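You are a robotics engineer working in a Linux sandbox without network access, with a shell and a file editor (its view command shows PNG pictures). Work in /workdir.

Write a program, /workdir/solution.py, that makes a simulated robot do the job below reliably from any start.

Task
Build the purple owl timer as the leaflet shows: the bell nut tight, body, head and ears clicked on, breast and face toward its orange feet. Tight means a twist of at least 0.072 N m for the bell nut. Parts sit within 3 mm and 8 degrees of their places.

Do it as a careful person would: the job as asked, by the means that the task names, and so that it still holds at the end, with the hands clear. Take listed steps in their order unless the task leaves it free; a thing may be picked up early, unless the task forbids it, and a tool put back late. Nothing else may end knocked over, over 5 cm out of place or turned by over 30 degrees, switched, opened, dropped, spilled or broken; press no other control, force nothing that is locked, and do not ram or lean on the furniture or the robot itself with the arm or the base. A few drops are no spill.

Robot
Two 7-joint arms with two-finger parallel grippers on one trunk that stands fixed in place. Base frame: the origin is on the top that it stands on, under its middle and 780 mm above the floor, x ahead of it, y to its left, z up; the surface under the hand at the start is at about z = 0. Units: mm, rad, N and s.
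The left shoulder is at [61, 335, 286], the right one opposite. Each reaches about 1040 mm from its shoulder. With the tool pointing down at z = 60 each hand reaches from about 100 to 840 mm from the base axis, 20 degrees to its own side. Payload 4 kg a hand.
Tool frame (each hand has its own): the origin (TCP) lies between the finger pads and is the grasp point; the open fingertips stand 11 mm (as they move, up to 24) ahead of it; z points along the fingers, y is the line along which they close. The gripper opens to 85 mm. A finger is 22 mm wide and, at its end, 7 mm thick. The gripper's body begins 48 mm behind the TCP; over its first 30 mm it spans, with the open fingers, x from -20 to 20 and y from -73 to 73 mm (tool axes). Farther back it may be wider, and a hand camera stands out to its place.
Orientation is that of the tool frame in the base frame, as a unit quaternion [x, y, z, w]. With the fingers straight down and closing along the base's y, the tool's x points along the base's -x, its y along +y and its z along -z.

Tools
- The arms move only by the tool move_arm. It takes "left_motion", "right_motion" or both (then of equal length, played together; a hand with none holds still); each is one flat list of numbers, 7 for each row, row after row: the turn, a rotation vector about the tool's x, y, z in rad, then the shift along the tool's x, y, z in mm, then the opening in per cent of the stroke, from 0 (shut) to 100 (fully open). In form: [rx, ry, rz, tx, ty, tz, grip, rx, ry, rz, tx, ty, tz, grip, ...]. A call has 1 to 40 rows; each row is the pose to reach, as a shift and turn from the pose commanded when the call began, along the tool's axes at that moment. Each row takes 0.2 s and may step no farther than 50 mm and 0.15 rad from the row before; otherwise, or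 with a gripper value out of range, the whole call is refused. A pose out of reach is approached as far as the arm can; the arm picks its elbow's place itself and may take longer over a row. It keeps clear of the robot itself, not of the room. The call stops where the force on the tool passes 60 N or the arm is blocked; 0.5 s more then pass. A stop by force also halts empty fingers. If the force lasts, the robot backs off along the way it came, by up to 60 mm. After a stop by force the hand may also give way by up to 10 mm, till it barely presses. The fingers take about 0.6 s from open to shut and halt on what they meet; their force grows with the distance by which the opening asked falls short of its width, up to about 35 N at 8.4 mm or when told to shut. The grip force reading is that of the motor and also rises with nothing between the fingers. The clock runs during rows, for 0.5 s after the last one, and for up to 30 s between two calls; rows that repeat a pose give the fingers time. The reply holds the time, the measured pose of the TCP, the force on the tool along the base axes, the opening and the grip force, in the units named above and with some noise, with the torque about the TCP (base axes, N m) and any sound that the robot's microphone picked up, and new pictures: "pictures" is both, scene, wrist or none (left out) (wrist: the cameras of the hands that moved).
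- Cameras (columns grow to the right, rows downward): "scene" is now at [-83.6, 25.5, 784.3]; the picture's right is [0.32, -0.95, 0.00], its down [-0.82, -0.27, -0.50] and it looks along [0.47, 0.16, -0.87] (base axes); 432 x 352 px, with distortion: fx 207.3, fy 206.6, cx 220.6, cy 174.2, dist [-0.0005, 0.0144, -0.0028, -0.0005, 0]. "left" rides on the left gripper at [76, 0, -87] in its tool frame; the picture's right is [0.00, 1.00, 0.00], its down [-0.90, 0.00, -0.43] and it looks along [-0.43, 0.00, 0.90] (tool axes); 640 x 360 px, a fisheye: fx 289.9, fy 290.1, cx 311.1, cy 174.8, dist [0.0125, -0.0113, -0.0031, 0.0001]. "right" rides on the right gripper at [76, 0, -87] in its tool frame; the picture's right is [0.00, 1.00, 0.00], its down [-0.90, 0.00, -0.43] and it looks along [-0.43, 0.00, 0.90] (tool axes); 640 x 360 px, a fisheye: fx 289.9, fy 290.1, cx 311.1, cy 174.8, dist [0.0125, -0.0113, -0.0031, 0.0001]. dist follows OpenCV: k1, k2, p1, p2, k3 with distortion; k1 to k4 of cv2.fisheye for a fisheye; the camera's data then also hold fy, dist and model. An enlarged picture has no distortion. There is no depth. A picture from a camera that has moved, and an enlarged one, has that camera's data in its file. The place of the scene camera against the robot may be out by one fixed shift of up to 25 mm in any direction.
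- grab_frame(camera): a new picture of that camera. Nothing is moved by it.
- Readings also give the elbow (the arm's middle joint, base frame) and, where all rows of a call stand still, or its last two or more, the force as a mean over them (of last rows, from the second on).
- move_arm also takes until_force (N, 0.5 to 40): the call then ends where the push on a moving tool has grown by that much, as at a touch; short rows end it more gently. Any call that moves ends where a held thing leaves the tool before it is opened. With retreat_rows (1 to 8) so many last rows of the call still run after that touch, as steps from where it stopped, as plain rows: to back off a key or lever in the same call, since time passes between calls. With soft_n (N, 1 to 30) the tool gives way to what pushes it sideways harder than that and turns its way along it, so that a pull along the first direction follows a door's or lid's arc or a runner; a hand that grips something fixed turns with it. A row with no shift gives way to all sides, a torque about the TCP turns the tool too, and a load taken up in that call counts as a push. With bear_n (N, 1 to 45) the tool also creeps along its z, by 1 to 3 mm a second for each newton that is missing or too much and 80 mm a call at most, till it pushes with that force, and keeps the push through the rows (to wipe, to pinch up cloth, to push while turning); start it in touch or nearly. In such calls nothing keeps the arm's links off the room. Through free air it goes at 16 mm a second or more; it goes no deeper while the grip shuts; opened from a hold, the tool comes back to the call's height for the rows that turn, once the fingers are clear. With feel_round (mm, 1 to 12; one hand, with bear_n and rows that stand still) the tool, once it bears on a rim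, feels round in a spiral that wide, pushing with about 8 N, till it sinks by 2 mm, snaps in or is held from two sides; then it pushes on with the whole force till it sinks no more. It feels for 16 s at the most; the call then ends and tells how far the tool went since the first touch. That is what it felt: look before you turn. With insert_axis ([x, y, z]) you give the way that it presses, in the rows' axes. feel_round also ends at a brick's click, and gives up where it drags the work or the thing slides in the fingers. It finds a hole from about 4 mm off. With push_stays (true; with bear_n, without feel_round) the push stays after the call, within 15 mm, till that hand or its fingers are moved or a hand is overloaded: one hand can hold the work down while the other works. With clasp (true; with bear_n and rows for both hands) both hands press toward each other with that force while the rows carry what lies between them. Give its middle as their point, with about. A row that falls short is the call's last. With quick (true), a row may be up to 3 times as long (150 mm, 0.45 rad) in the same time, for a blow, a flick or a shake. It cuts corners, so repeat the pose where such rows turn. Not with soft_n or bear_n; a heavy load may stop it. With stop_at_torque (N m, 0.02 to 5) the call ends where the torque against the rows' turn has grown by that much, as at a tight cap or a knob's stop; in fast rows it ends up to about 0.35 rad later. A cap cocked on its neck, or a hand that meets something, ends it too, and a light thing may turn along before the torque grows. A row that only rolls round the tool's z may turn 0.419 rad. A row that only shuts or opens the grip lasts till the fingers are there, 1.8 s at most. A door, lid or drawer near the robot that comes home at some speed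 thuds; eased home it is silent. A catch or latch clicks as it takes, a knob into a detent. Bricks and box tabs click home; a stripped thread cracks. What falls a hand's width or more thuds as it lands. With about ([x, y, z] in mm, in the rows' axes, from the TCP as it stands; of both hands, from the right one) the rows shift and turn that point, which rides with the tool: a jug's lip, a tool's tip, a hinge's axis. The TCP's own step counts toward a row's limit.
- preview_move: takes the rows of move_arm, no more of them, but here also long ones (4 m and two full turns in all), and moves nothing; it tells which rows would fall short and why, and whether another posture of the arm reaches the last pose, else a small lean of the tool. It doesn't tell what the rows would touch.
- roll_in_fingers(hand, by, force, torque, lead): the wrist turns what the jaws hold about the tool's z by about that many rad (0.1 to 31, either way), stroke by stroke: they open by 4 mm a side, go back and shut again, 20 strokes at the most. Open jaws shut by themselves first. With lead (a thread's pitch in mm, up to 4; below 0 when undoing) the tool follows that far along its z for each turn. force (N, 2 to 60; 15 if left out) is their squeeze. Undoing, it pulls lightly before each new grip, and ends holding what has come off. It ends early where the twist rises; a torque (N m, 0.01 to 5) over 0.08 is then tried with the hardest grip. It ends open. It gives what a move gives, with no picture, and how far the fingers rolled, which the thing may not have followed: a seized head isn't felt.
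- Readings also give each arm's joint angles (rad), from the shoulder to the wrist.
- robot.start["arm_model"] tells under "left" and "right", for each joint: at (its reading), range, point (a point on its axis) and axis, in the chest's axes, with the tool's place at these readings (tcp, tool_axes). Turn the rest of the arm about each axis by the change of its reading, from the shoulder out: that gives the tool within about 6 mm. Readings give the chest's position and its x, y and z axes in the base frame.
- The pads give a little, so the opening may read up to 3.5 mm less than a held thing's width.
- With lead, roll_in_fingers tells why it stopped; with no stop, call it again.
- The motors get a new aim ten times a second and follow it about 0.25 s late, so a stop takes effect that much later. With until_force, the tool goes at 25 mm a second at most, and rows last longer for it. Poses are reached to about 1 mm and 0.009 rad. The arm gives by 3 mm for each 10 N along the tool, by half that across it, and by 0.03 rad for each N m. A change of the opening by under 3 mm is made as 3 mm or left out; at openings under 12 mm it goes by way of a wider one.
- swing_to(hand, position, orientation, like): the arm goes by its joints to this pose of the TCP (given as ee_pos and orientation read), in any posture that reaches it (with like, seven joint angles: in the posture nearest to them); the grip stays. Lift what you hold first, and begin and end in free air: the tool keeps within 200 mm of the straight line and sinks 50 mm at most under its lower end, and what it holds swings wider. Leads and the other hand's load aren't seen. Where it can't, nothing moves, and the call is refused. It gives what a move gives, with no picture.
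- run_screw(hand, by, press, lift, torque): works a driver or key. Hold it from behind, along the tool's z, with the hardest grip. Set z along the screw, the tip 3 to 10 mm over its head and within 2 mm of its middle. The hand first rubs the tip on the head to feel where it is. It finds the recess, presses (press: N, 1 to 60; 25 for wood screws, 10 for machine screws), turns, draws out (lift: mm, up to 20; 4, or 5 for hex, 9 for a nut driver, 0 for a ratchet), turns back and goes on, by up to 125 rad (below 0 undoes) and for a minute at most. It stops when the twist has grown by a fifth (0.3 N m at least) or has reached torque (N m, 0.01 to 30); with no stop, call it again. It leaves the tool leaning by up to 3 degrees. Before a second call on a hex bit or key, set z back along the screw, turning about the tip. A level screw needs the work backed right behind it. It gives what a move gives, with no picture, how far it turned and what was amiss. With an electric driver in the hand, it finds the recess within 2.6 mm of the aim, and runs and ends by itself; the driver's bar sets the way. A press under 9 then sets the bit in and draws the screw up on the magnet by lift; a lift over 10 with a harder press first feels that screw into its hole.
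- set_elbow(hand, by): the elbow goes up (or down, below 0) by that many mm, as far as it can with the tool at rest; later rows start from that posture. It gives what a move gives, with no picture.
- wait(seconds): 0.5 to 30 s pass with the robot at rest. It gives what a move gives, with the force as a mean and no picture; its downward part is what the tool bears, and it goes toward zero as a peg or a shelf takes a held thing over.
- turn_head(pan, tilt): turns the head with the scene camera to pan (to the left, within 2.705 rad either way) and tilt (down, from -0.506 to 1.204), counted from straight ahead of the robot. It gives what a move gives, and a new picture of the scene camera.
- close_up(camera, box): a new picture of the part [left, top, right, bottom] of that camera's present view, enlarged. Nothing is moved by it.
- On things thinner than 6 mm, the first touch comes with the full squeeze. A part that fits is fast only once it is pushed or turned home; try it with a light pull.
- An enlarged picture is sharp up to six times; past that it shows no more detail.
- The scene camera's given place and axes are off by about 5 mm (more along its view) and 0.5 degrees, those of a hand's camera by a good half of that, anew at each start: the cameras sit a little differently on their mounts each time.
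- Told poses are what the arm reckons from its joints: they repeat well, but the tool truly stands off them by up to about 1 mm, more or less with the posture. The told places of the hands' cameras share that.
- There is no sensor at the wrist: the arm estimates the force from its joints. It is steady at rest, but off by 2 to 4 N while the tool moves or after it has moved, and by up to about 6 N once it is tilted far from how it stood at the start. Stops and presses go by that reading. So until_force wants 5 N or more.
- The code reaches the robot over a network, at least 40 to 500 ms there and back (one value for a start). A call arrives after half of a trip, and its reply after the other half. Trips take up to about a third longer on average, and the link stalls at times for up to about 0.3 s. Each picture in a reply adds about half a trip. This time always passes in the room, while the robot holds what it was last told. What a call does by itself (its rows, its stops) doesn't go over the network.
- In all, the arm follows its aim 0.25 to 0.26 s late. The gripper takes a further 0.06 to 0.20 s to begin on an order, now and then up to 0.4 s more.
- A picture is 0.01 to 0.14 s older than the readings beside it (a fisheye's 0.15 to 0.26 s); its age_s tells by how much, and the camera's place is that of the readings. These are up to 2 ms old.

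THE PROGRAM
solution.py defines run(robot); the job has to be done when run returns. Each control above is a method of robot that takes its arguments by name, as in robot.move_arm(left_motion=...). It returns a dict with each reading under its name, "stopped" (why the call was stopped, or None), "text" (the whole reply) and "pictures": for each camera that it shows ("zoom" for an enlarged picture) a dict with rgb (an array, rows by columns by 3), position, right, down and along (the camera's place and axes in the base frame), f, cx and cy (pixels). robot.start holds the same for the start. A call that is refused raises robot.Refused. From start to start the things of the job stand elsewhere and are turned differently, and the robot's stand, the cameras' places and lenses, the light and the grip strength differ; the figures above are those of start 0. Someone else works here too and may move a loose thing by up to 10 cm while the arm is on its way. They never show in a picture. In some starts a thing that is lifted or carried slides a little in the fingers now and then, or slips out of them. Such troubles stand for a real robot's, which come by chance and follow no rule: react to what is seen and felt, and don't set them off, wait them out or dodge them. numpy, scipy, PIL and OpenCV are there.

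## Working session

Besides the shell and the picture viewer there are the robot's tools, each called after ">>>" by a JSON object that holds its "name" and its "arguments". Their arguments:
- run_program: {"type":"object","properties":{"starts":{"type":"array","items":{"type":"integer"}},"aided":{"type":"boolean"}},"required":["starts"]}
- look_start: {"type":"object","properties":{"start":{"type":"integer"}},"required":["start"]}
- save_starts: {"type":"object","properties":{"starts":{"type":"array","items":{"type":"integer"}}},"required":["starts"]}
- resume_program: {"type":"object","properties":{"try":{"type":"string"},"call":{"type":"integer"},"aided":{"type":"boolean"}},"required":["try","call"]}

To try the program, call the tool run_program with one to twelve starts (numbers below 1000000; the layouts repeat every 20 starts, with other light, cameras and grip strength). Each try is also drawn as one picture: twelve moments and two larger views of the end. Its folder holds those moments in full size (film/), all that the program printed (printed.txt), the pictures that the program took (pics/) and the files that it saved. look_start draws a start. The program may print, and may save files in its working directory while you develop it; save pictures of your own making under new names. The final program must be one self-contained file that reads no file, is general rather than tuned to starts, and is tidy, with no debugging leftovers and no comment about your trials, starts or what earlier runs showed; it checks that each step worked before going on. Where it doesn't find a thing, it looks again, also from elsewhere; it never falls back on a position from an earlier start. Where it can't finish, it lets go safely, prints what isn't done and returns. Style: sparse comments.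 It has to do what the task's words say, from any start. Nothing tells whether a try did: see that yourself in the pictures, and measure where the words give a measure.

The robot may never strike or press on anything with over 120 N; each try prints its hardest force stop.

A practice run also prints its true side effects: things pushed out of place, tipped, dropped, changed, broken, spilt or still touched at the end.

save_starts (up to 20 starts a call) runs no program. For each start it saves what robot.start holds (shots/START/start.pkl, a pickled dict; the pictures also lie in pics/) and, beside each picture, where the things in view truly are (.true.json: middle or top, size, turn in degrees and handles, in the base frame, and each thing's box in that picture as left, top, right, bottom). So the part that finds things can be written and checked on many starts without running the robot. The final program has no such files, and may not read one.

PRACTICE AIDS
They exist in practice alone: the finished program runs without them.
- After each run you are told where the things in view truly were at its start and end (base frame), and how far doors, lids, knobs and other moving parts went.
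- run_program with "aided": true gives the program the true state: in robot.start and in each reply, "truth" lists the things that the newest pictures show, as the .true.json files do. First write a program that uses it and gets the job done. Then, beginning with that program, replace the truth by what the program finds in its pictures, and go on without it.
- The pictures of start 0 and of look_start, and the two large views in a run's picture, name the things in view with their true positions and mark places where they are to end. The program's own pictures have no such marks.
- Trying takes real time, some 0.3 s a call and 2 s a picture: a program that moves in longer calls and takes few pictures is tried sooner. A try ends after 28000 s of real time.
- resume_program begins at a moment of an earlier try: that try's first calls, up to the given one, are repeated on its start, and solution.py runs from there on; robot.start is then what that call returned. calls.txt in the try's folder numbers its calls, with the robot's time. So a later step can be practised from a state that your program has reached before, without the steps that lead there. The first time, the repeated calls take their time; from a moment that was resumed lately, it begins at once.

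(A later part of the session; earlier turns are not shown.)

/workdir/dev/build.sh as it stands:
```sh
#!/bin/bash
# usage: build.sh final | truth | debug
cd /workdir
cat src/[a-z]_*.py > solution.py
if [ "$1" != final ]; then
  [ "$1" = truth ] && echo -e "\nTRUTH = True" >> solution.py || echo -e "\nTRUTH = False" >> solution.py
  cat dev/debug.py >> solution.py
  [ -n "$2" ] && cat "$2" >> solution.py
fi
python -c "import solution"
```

View /workdir/runs/029_start313/film.png

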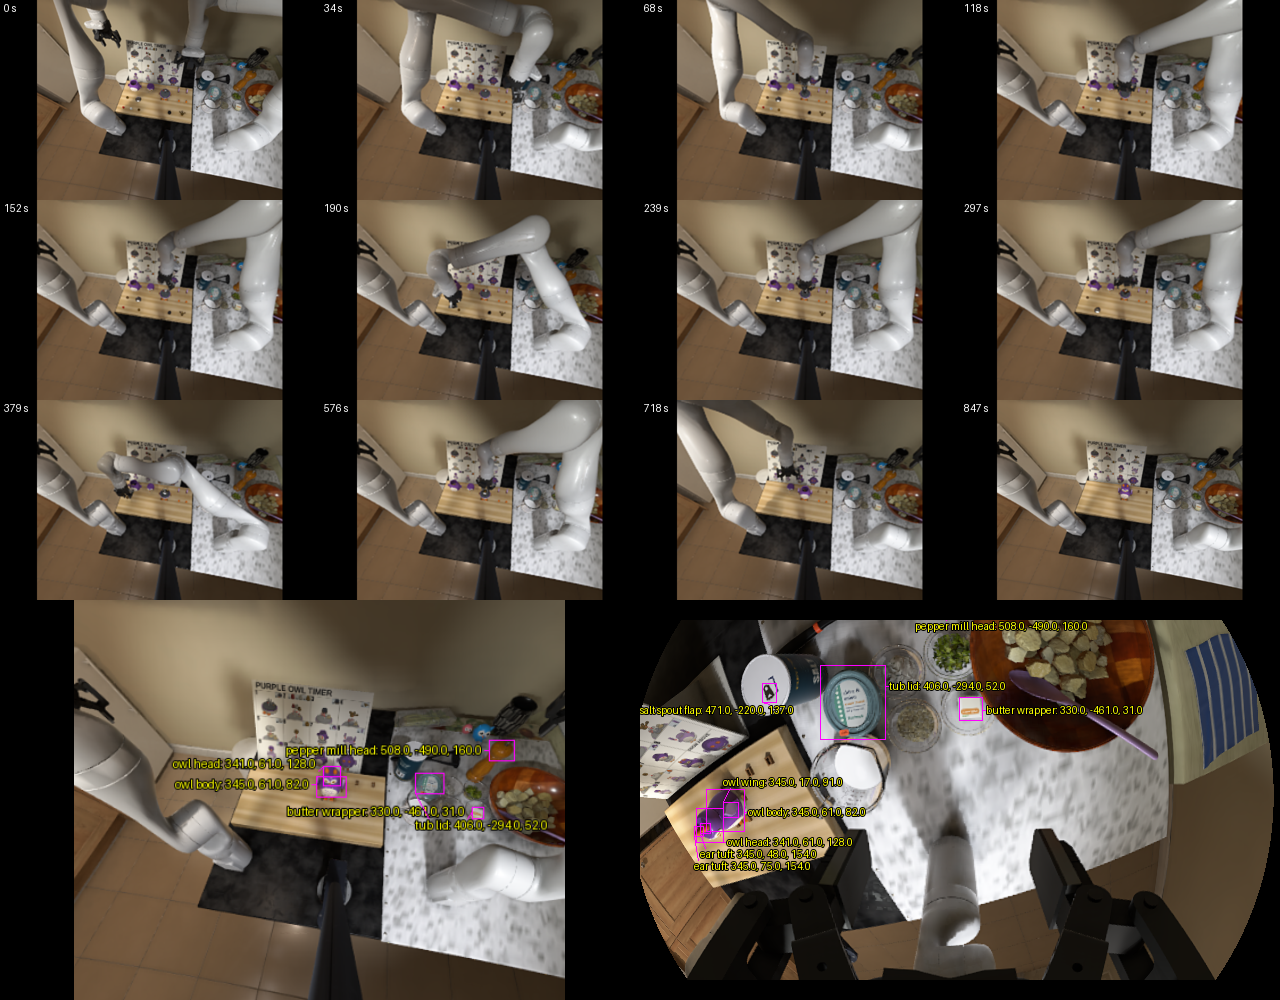

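```bash
cd /workdir; ls runs/029_start313/pics | grep png | tr '\n' ' '; cat dev/mont.py; python dev/mont.py /tmp/m313.png 8 200 $(ls runs/029_start313/pics/*zoom*.png | sed -n 22,61p)
```

```text
000_left.png 000_right.png 000_scene.png 011_zoom.png 015_zoom.png 018_zoom.png 021_zoom.png 025_zoom.png 028_zoom.png 032_zoom.png 035_zoom.png 041_zoom.png 044_zoom.png 048_zoom.png 058_zoom.png 063_zoom.png 069_zoom.png 080_zoom.png 081_zoom.png 088_zoom.png 094_zoom.png 104_zoom.png 105_zoom.png 111_zoom.png 117_zoom.png 127_zoom.png 128_zoom.png 134_zoom.png 139_zoom.png 148_zoom.png 149_zoom.png 154_zoom.png 160_zoom.png 169_zoom.png 170_zoom.png 175_zoom.png 185_zoom.png 188_zoom.png 191_zoom.png 195_zoom.png 200_zoom.png 203_zoom.png 207_zoom.png 212_zoom.png 217_zoom.png 226_zoom.png 227_zoom.png 232_zoom.png 238_zoom.png 257_zoom.png 258_zoom.png 265_zoom.png 268_zoom.png 272_zoom.png 275_zoom.png 280_zoom.png 282_zoom.png 295_zoom.png 296_zoom.png 300_zoom.png 305_zoom.png 314_zoom.png 315_zoom.png 318_zoom.png 323_zoom.png 331_zoom.png 332_zoom.png 335_zoom.png 339_zoom.png 342_zoom.png 346_zoom.png 351_zoom.png 353_zoom.png 369_zoom.png 370_zoom.png 374_zoom.png 379_zoom.png 392_zoom.png 393_zoom.png 398_zoom.png 403_zoom.png 417_zoom.png 418_zoom.png import sys
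from PIL import Image, ImageDraw
out, cols, size = sys.argv[1], int(sys.argv[2]), int(sys.argv[3])
fs = sys.argv[4:]
ims=[Image.open(f).convert('RGB') for f in fs]
h=max(int(i.height*size/i.width) for i in ims)
W = Image.new('RGB', (size*cols, h*((len(fs)+cols-1)//cols)))
for k, (f,im) in enumerate(zip(fs,ims)):
    im = im.resize((size, int(im.height*size/im.width)), Image.LANCZOS)
    ImageDraw.Draw(im).text((3, 3), '/'.join(f.split('/')[-3:]).replace('runs/','').replace('pics/','')[:-4], fill='yellow')
    W.paste(im, (size*(k % cols), h*(k//cols)))
W.save(out)
```

```bash
cd /workdir; python dev/mont.py /tmp/mend.png 4 380 $(for s in $(seq 313 324); do ls runs/029_start$s/pics/*zoom*.png | tail -1; done)
```

```text
(no output)
```

View /tmp/m313.png

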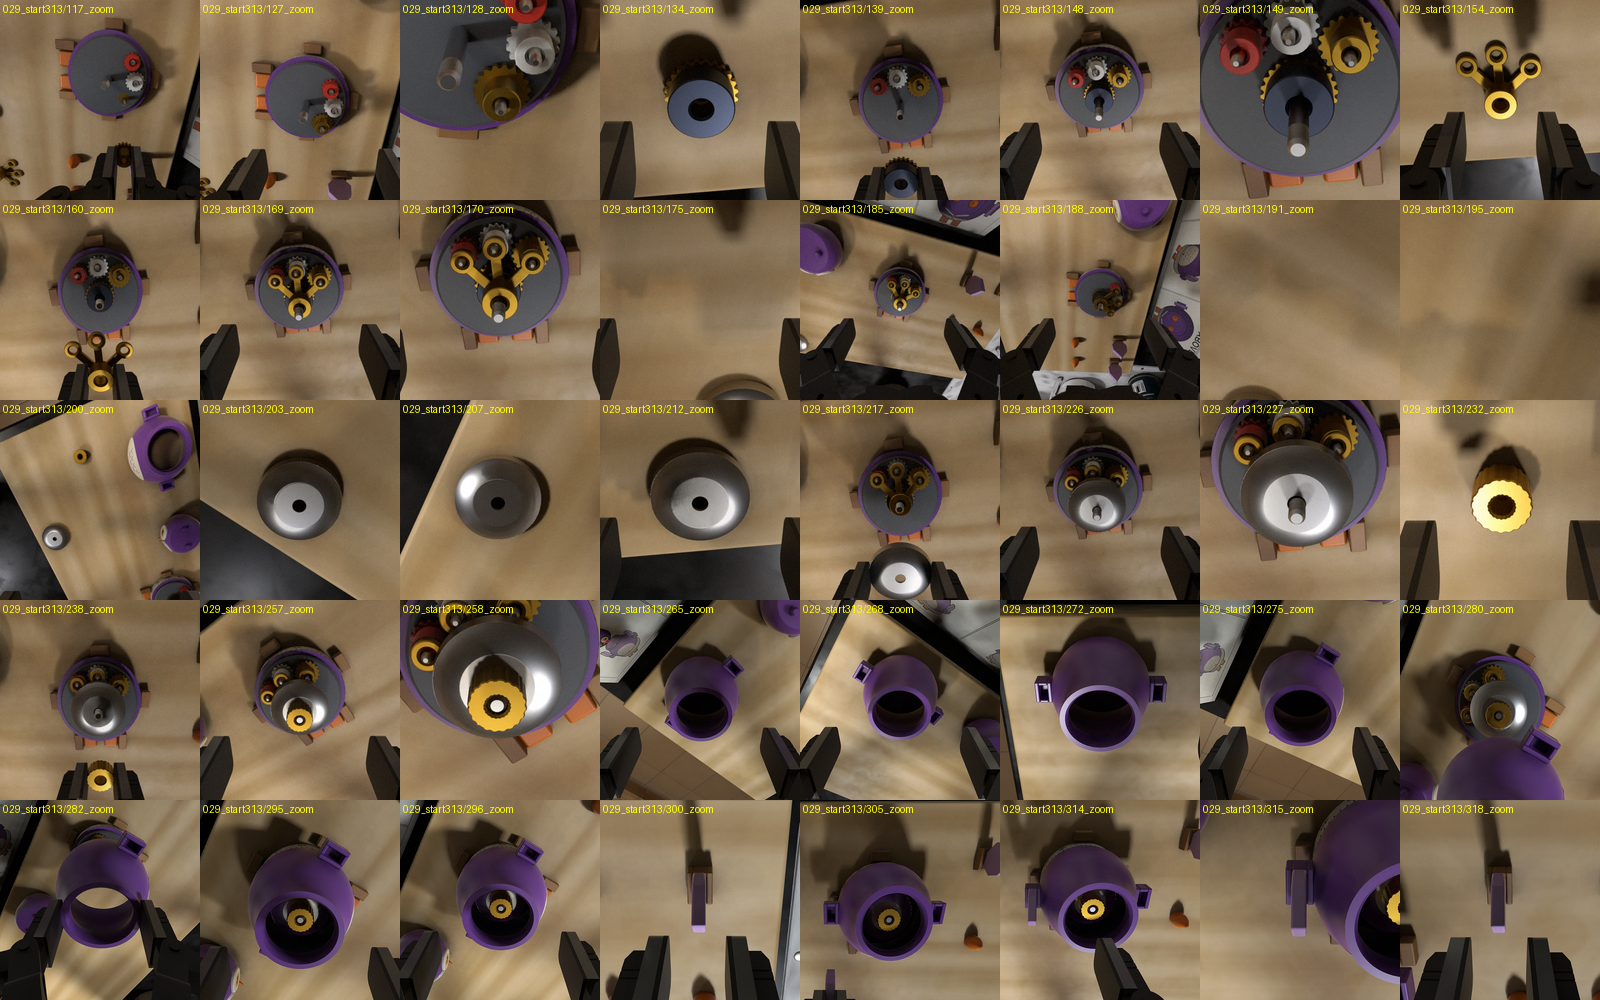

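View /tmp/mend.png

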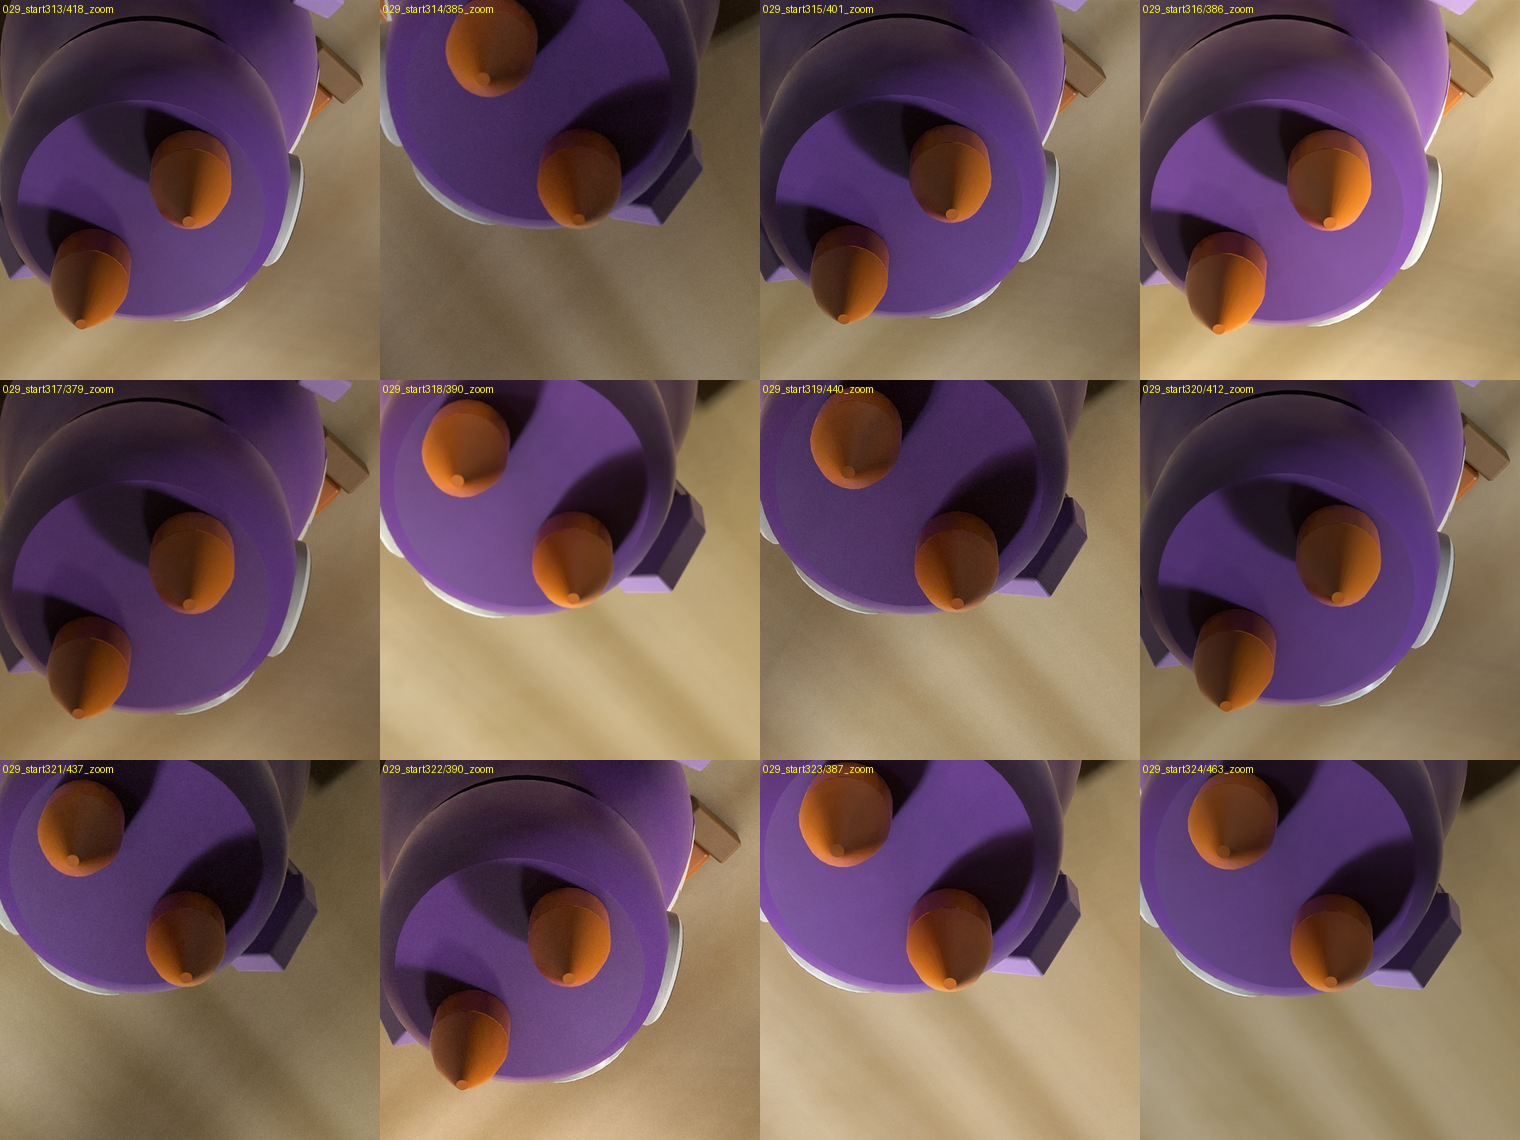

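```bash
cd /workdir; grep -h "roll_in" runs/023_start2*/log.txt | cut -c1-330 | tail -12; for s in $(seq 313 324); do echo $s $(grep -c roll_in runs/029_start$s/calls.txt); done; python dev/mont.py /tmp/m321.png 6 260 $(ls runs/029_start321/pics/*zoom*.png | tail -18)
```

```text
    170 roll_in_fingers t=374.4 l [396.6, 161.2, 116.2] F [0.4, -0.7, -0.7] w 28.1 {'fingers rolled': 15.882, 'strokes': 6} 
    172 roll_in_fingers t=448.1 l [395.6, 162.7, 111.4] F [0.8, -0.8, -1.3] w 28.1 {'fingers rolled': 15.708, 'strokes': 6} 
    174 roll_in_fingers t=488.9 l [395.0, 161.2, 115.1] F [1.5, -0.8, 0.5] w 27.5 {'stopped': 'the twist at the wrist rose to the torque asked for', 'fingers rolled': 5.62, 'strokes': 4} 
    176 roll_in_fingers t=502.0 l [396.1, 160.8, 114.2] F [1.0, -0.8, 0.6] w 27.5 {'stopped': 'the twist at the wrist rose to the torque asked for', 'fingers rolled': 0.14, 'strokes': 2} 
    166 roll_in_fingers t=384.1 r [344.6, 61.2, 114.3] F [1.0, 0.6, 1.2] w 28.0 {'fingers rolled': 15.184, 'strokes': 6} 
    168 roll_in_fingers t=456.9 r [344.3, 61.7, 111.4] F [0.6, 0.7, 1.3] w 28.0 {'fingers rolled': 15.708, 'strokes': 6} 
    170 roll_in_fingers t=507.8 r [344.0, 60.8, 112.0] F [0.8, 1.1, 1.8] w 27.5 {'stopped': 'the twist at the wrist rose to the torque asked for', 'fingers rolled': 6.964, 'strokes': 5} 
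    172 roll_in_fingers t=520.9 r [342.9, 60.9, 112.9] F [1.1, -0.3, 1.4] w 27.5 {'stopped': 'the twist at the wrist rose to the torque asked for', 'fingers rolled': 0.175, 'strokes': 2} 
    166 roll_in_fingers t=388.6 r [343.5, 60.5, 115.2] F [-1.2, 0.6, 0.0] w 28.1 {'fingers rolled': 15.184, 'strokes': 6} 
    168 roll_in_fingers t=461.2 r [344.0, 60.8, 110.5] F [-1.3, 0.1, 0.2] w 28.1 {'fingers rolled': 15.708, 'strokes': 6} 
    170 roll_in_fingers t=512.8 r [344.6, 60.7, 112.5] F [-0.7, 0.9, 0.8] w 27.5 {'stopped': 'the twist at the wrist rose to the torque asked for', 'fingers rolled': 6.964, 'strokes': 5} 
    172 roll_in_fingers t=525.8 r [342.7, 61.1, 113.3] F [-0.5, 0.0, 0.2] w 27.5 {'stopped': 'the twist at the wrist rose to the torque asked for', 'fingers rolled': 0.175, 'strokes': 2} 
313 4
314 4
315 4
316 4
317 4
318 4
319 4
320 4
321 4
322 4
323 4
324 4
```

View /tmp/m321.png

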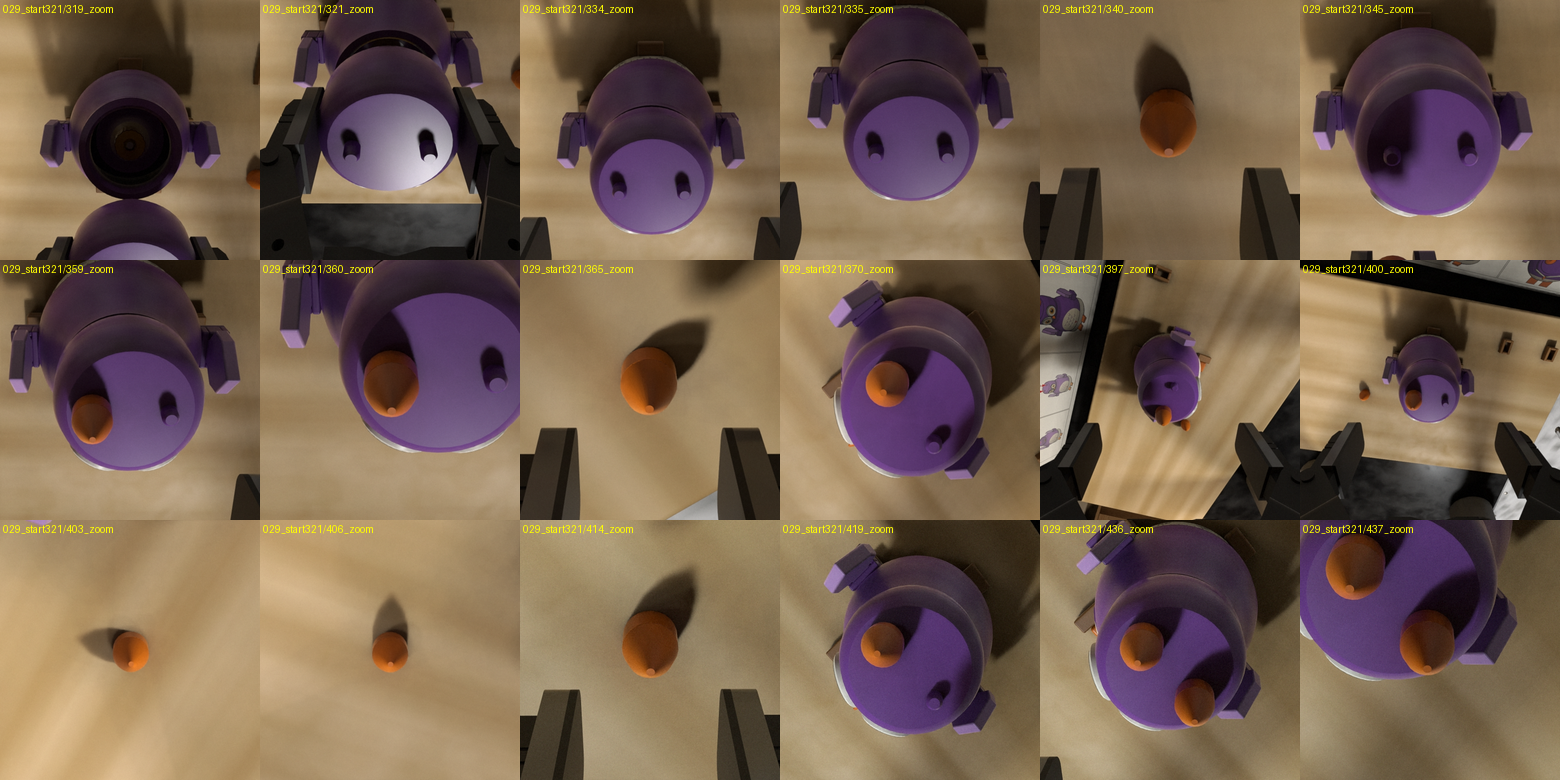

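```bash
cd /workdir; dev/build.sh debug
```

```text
(no output)
```

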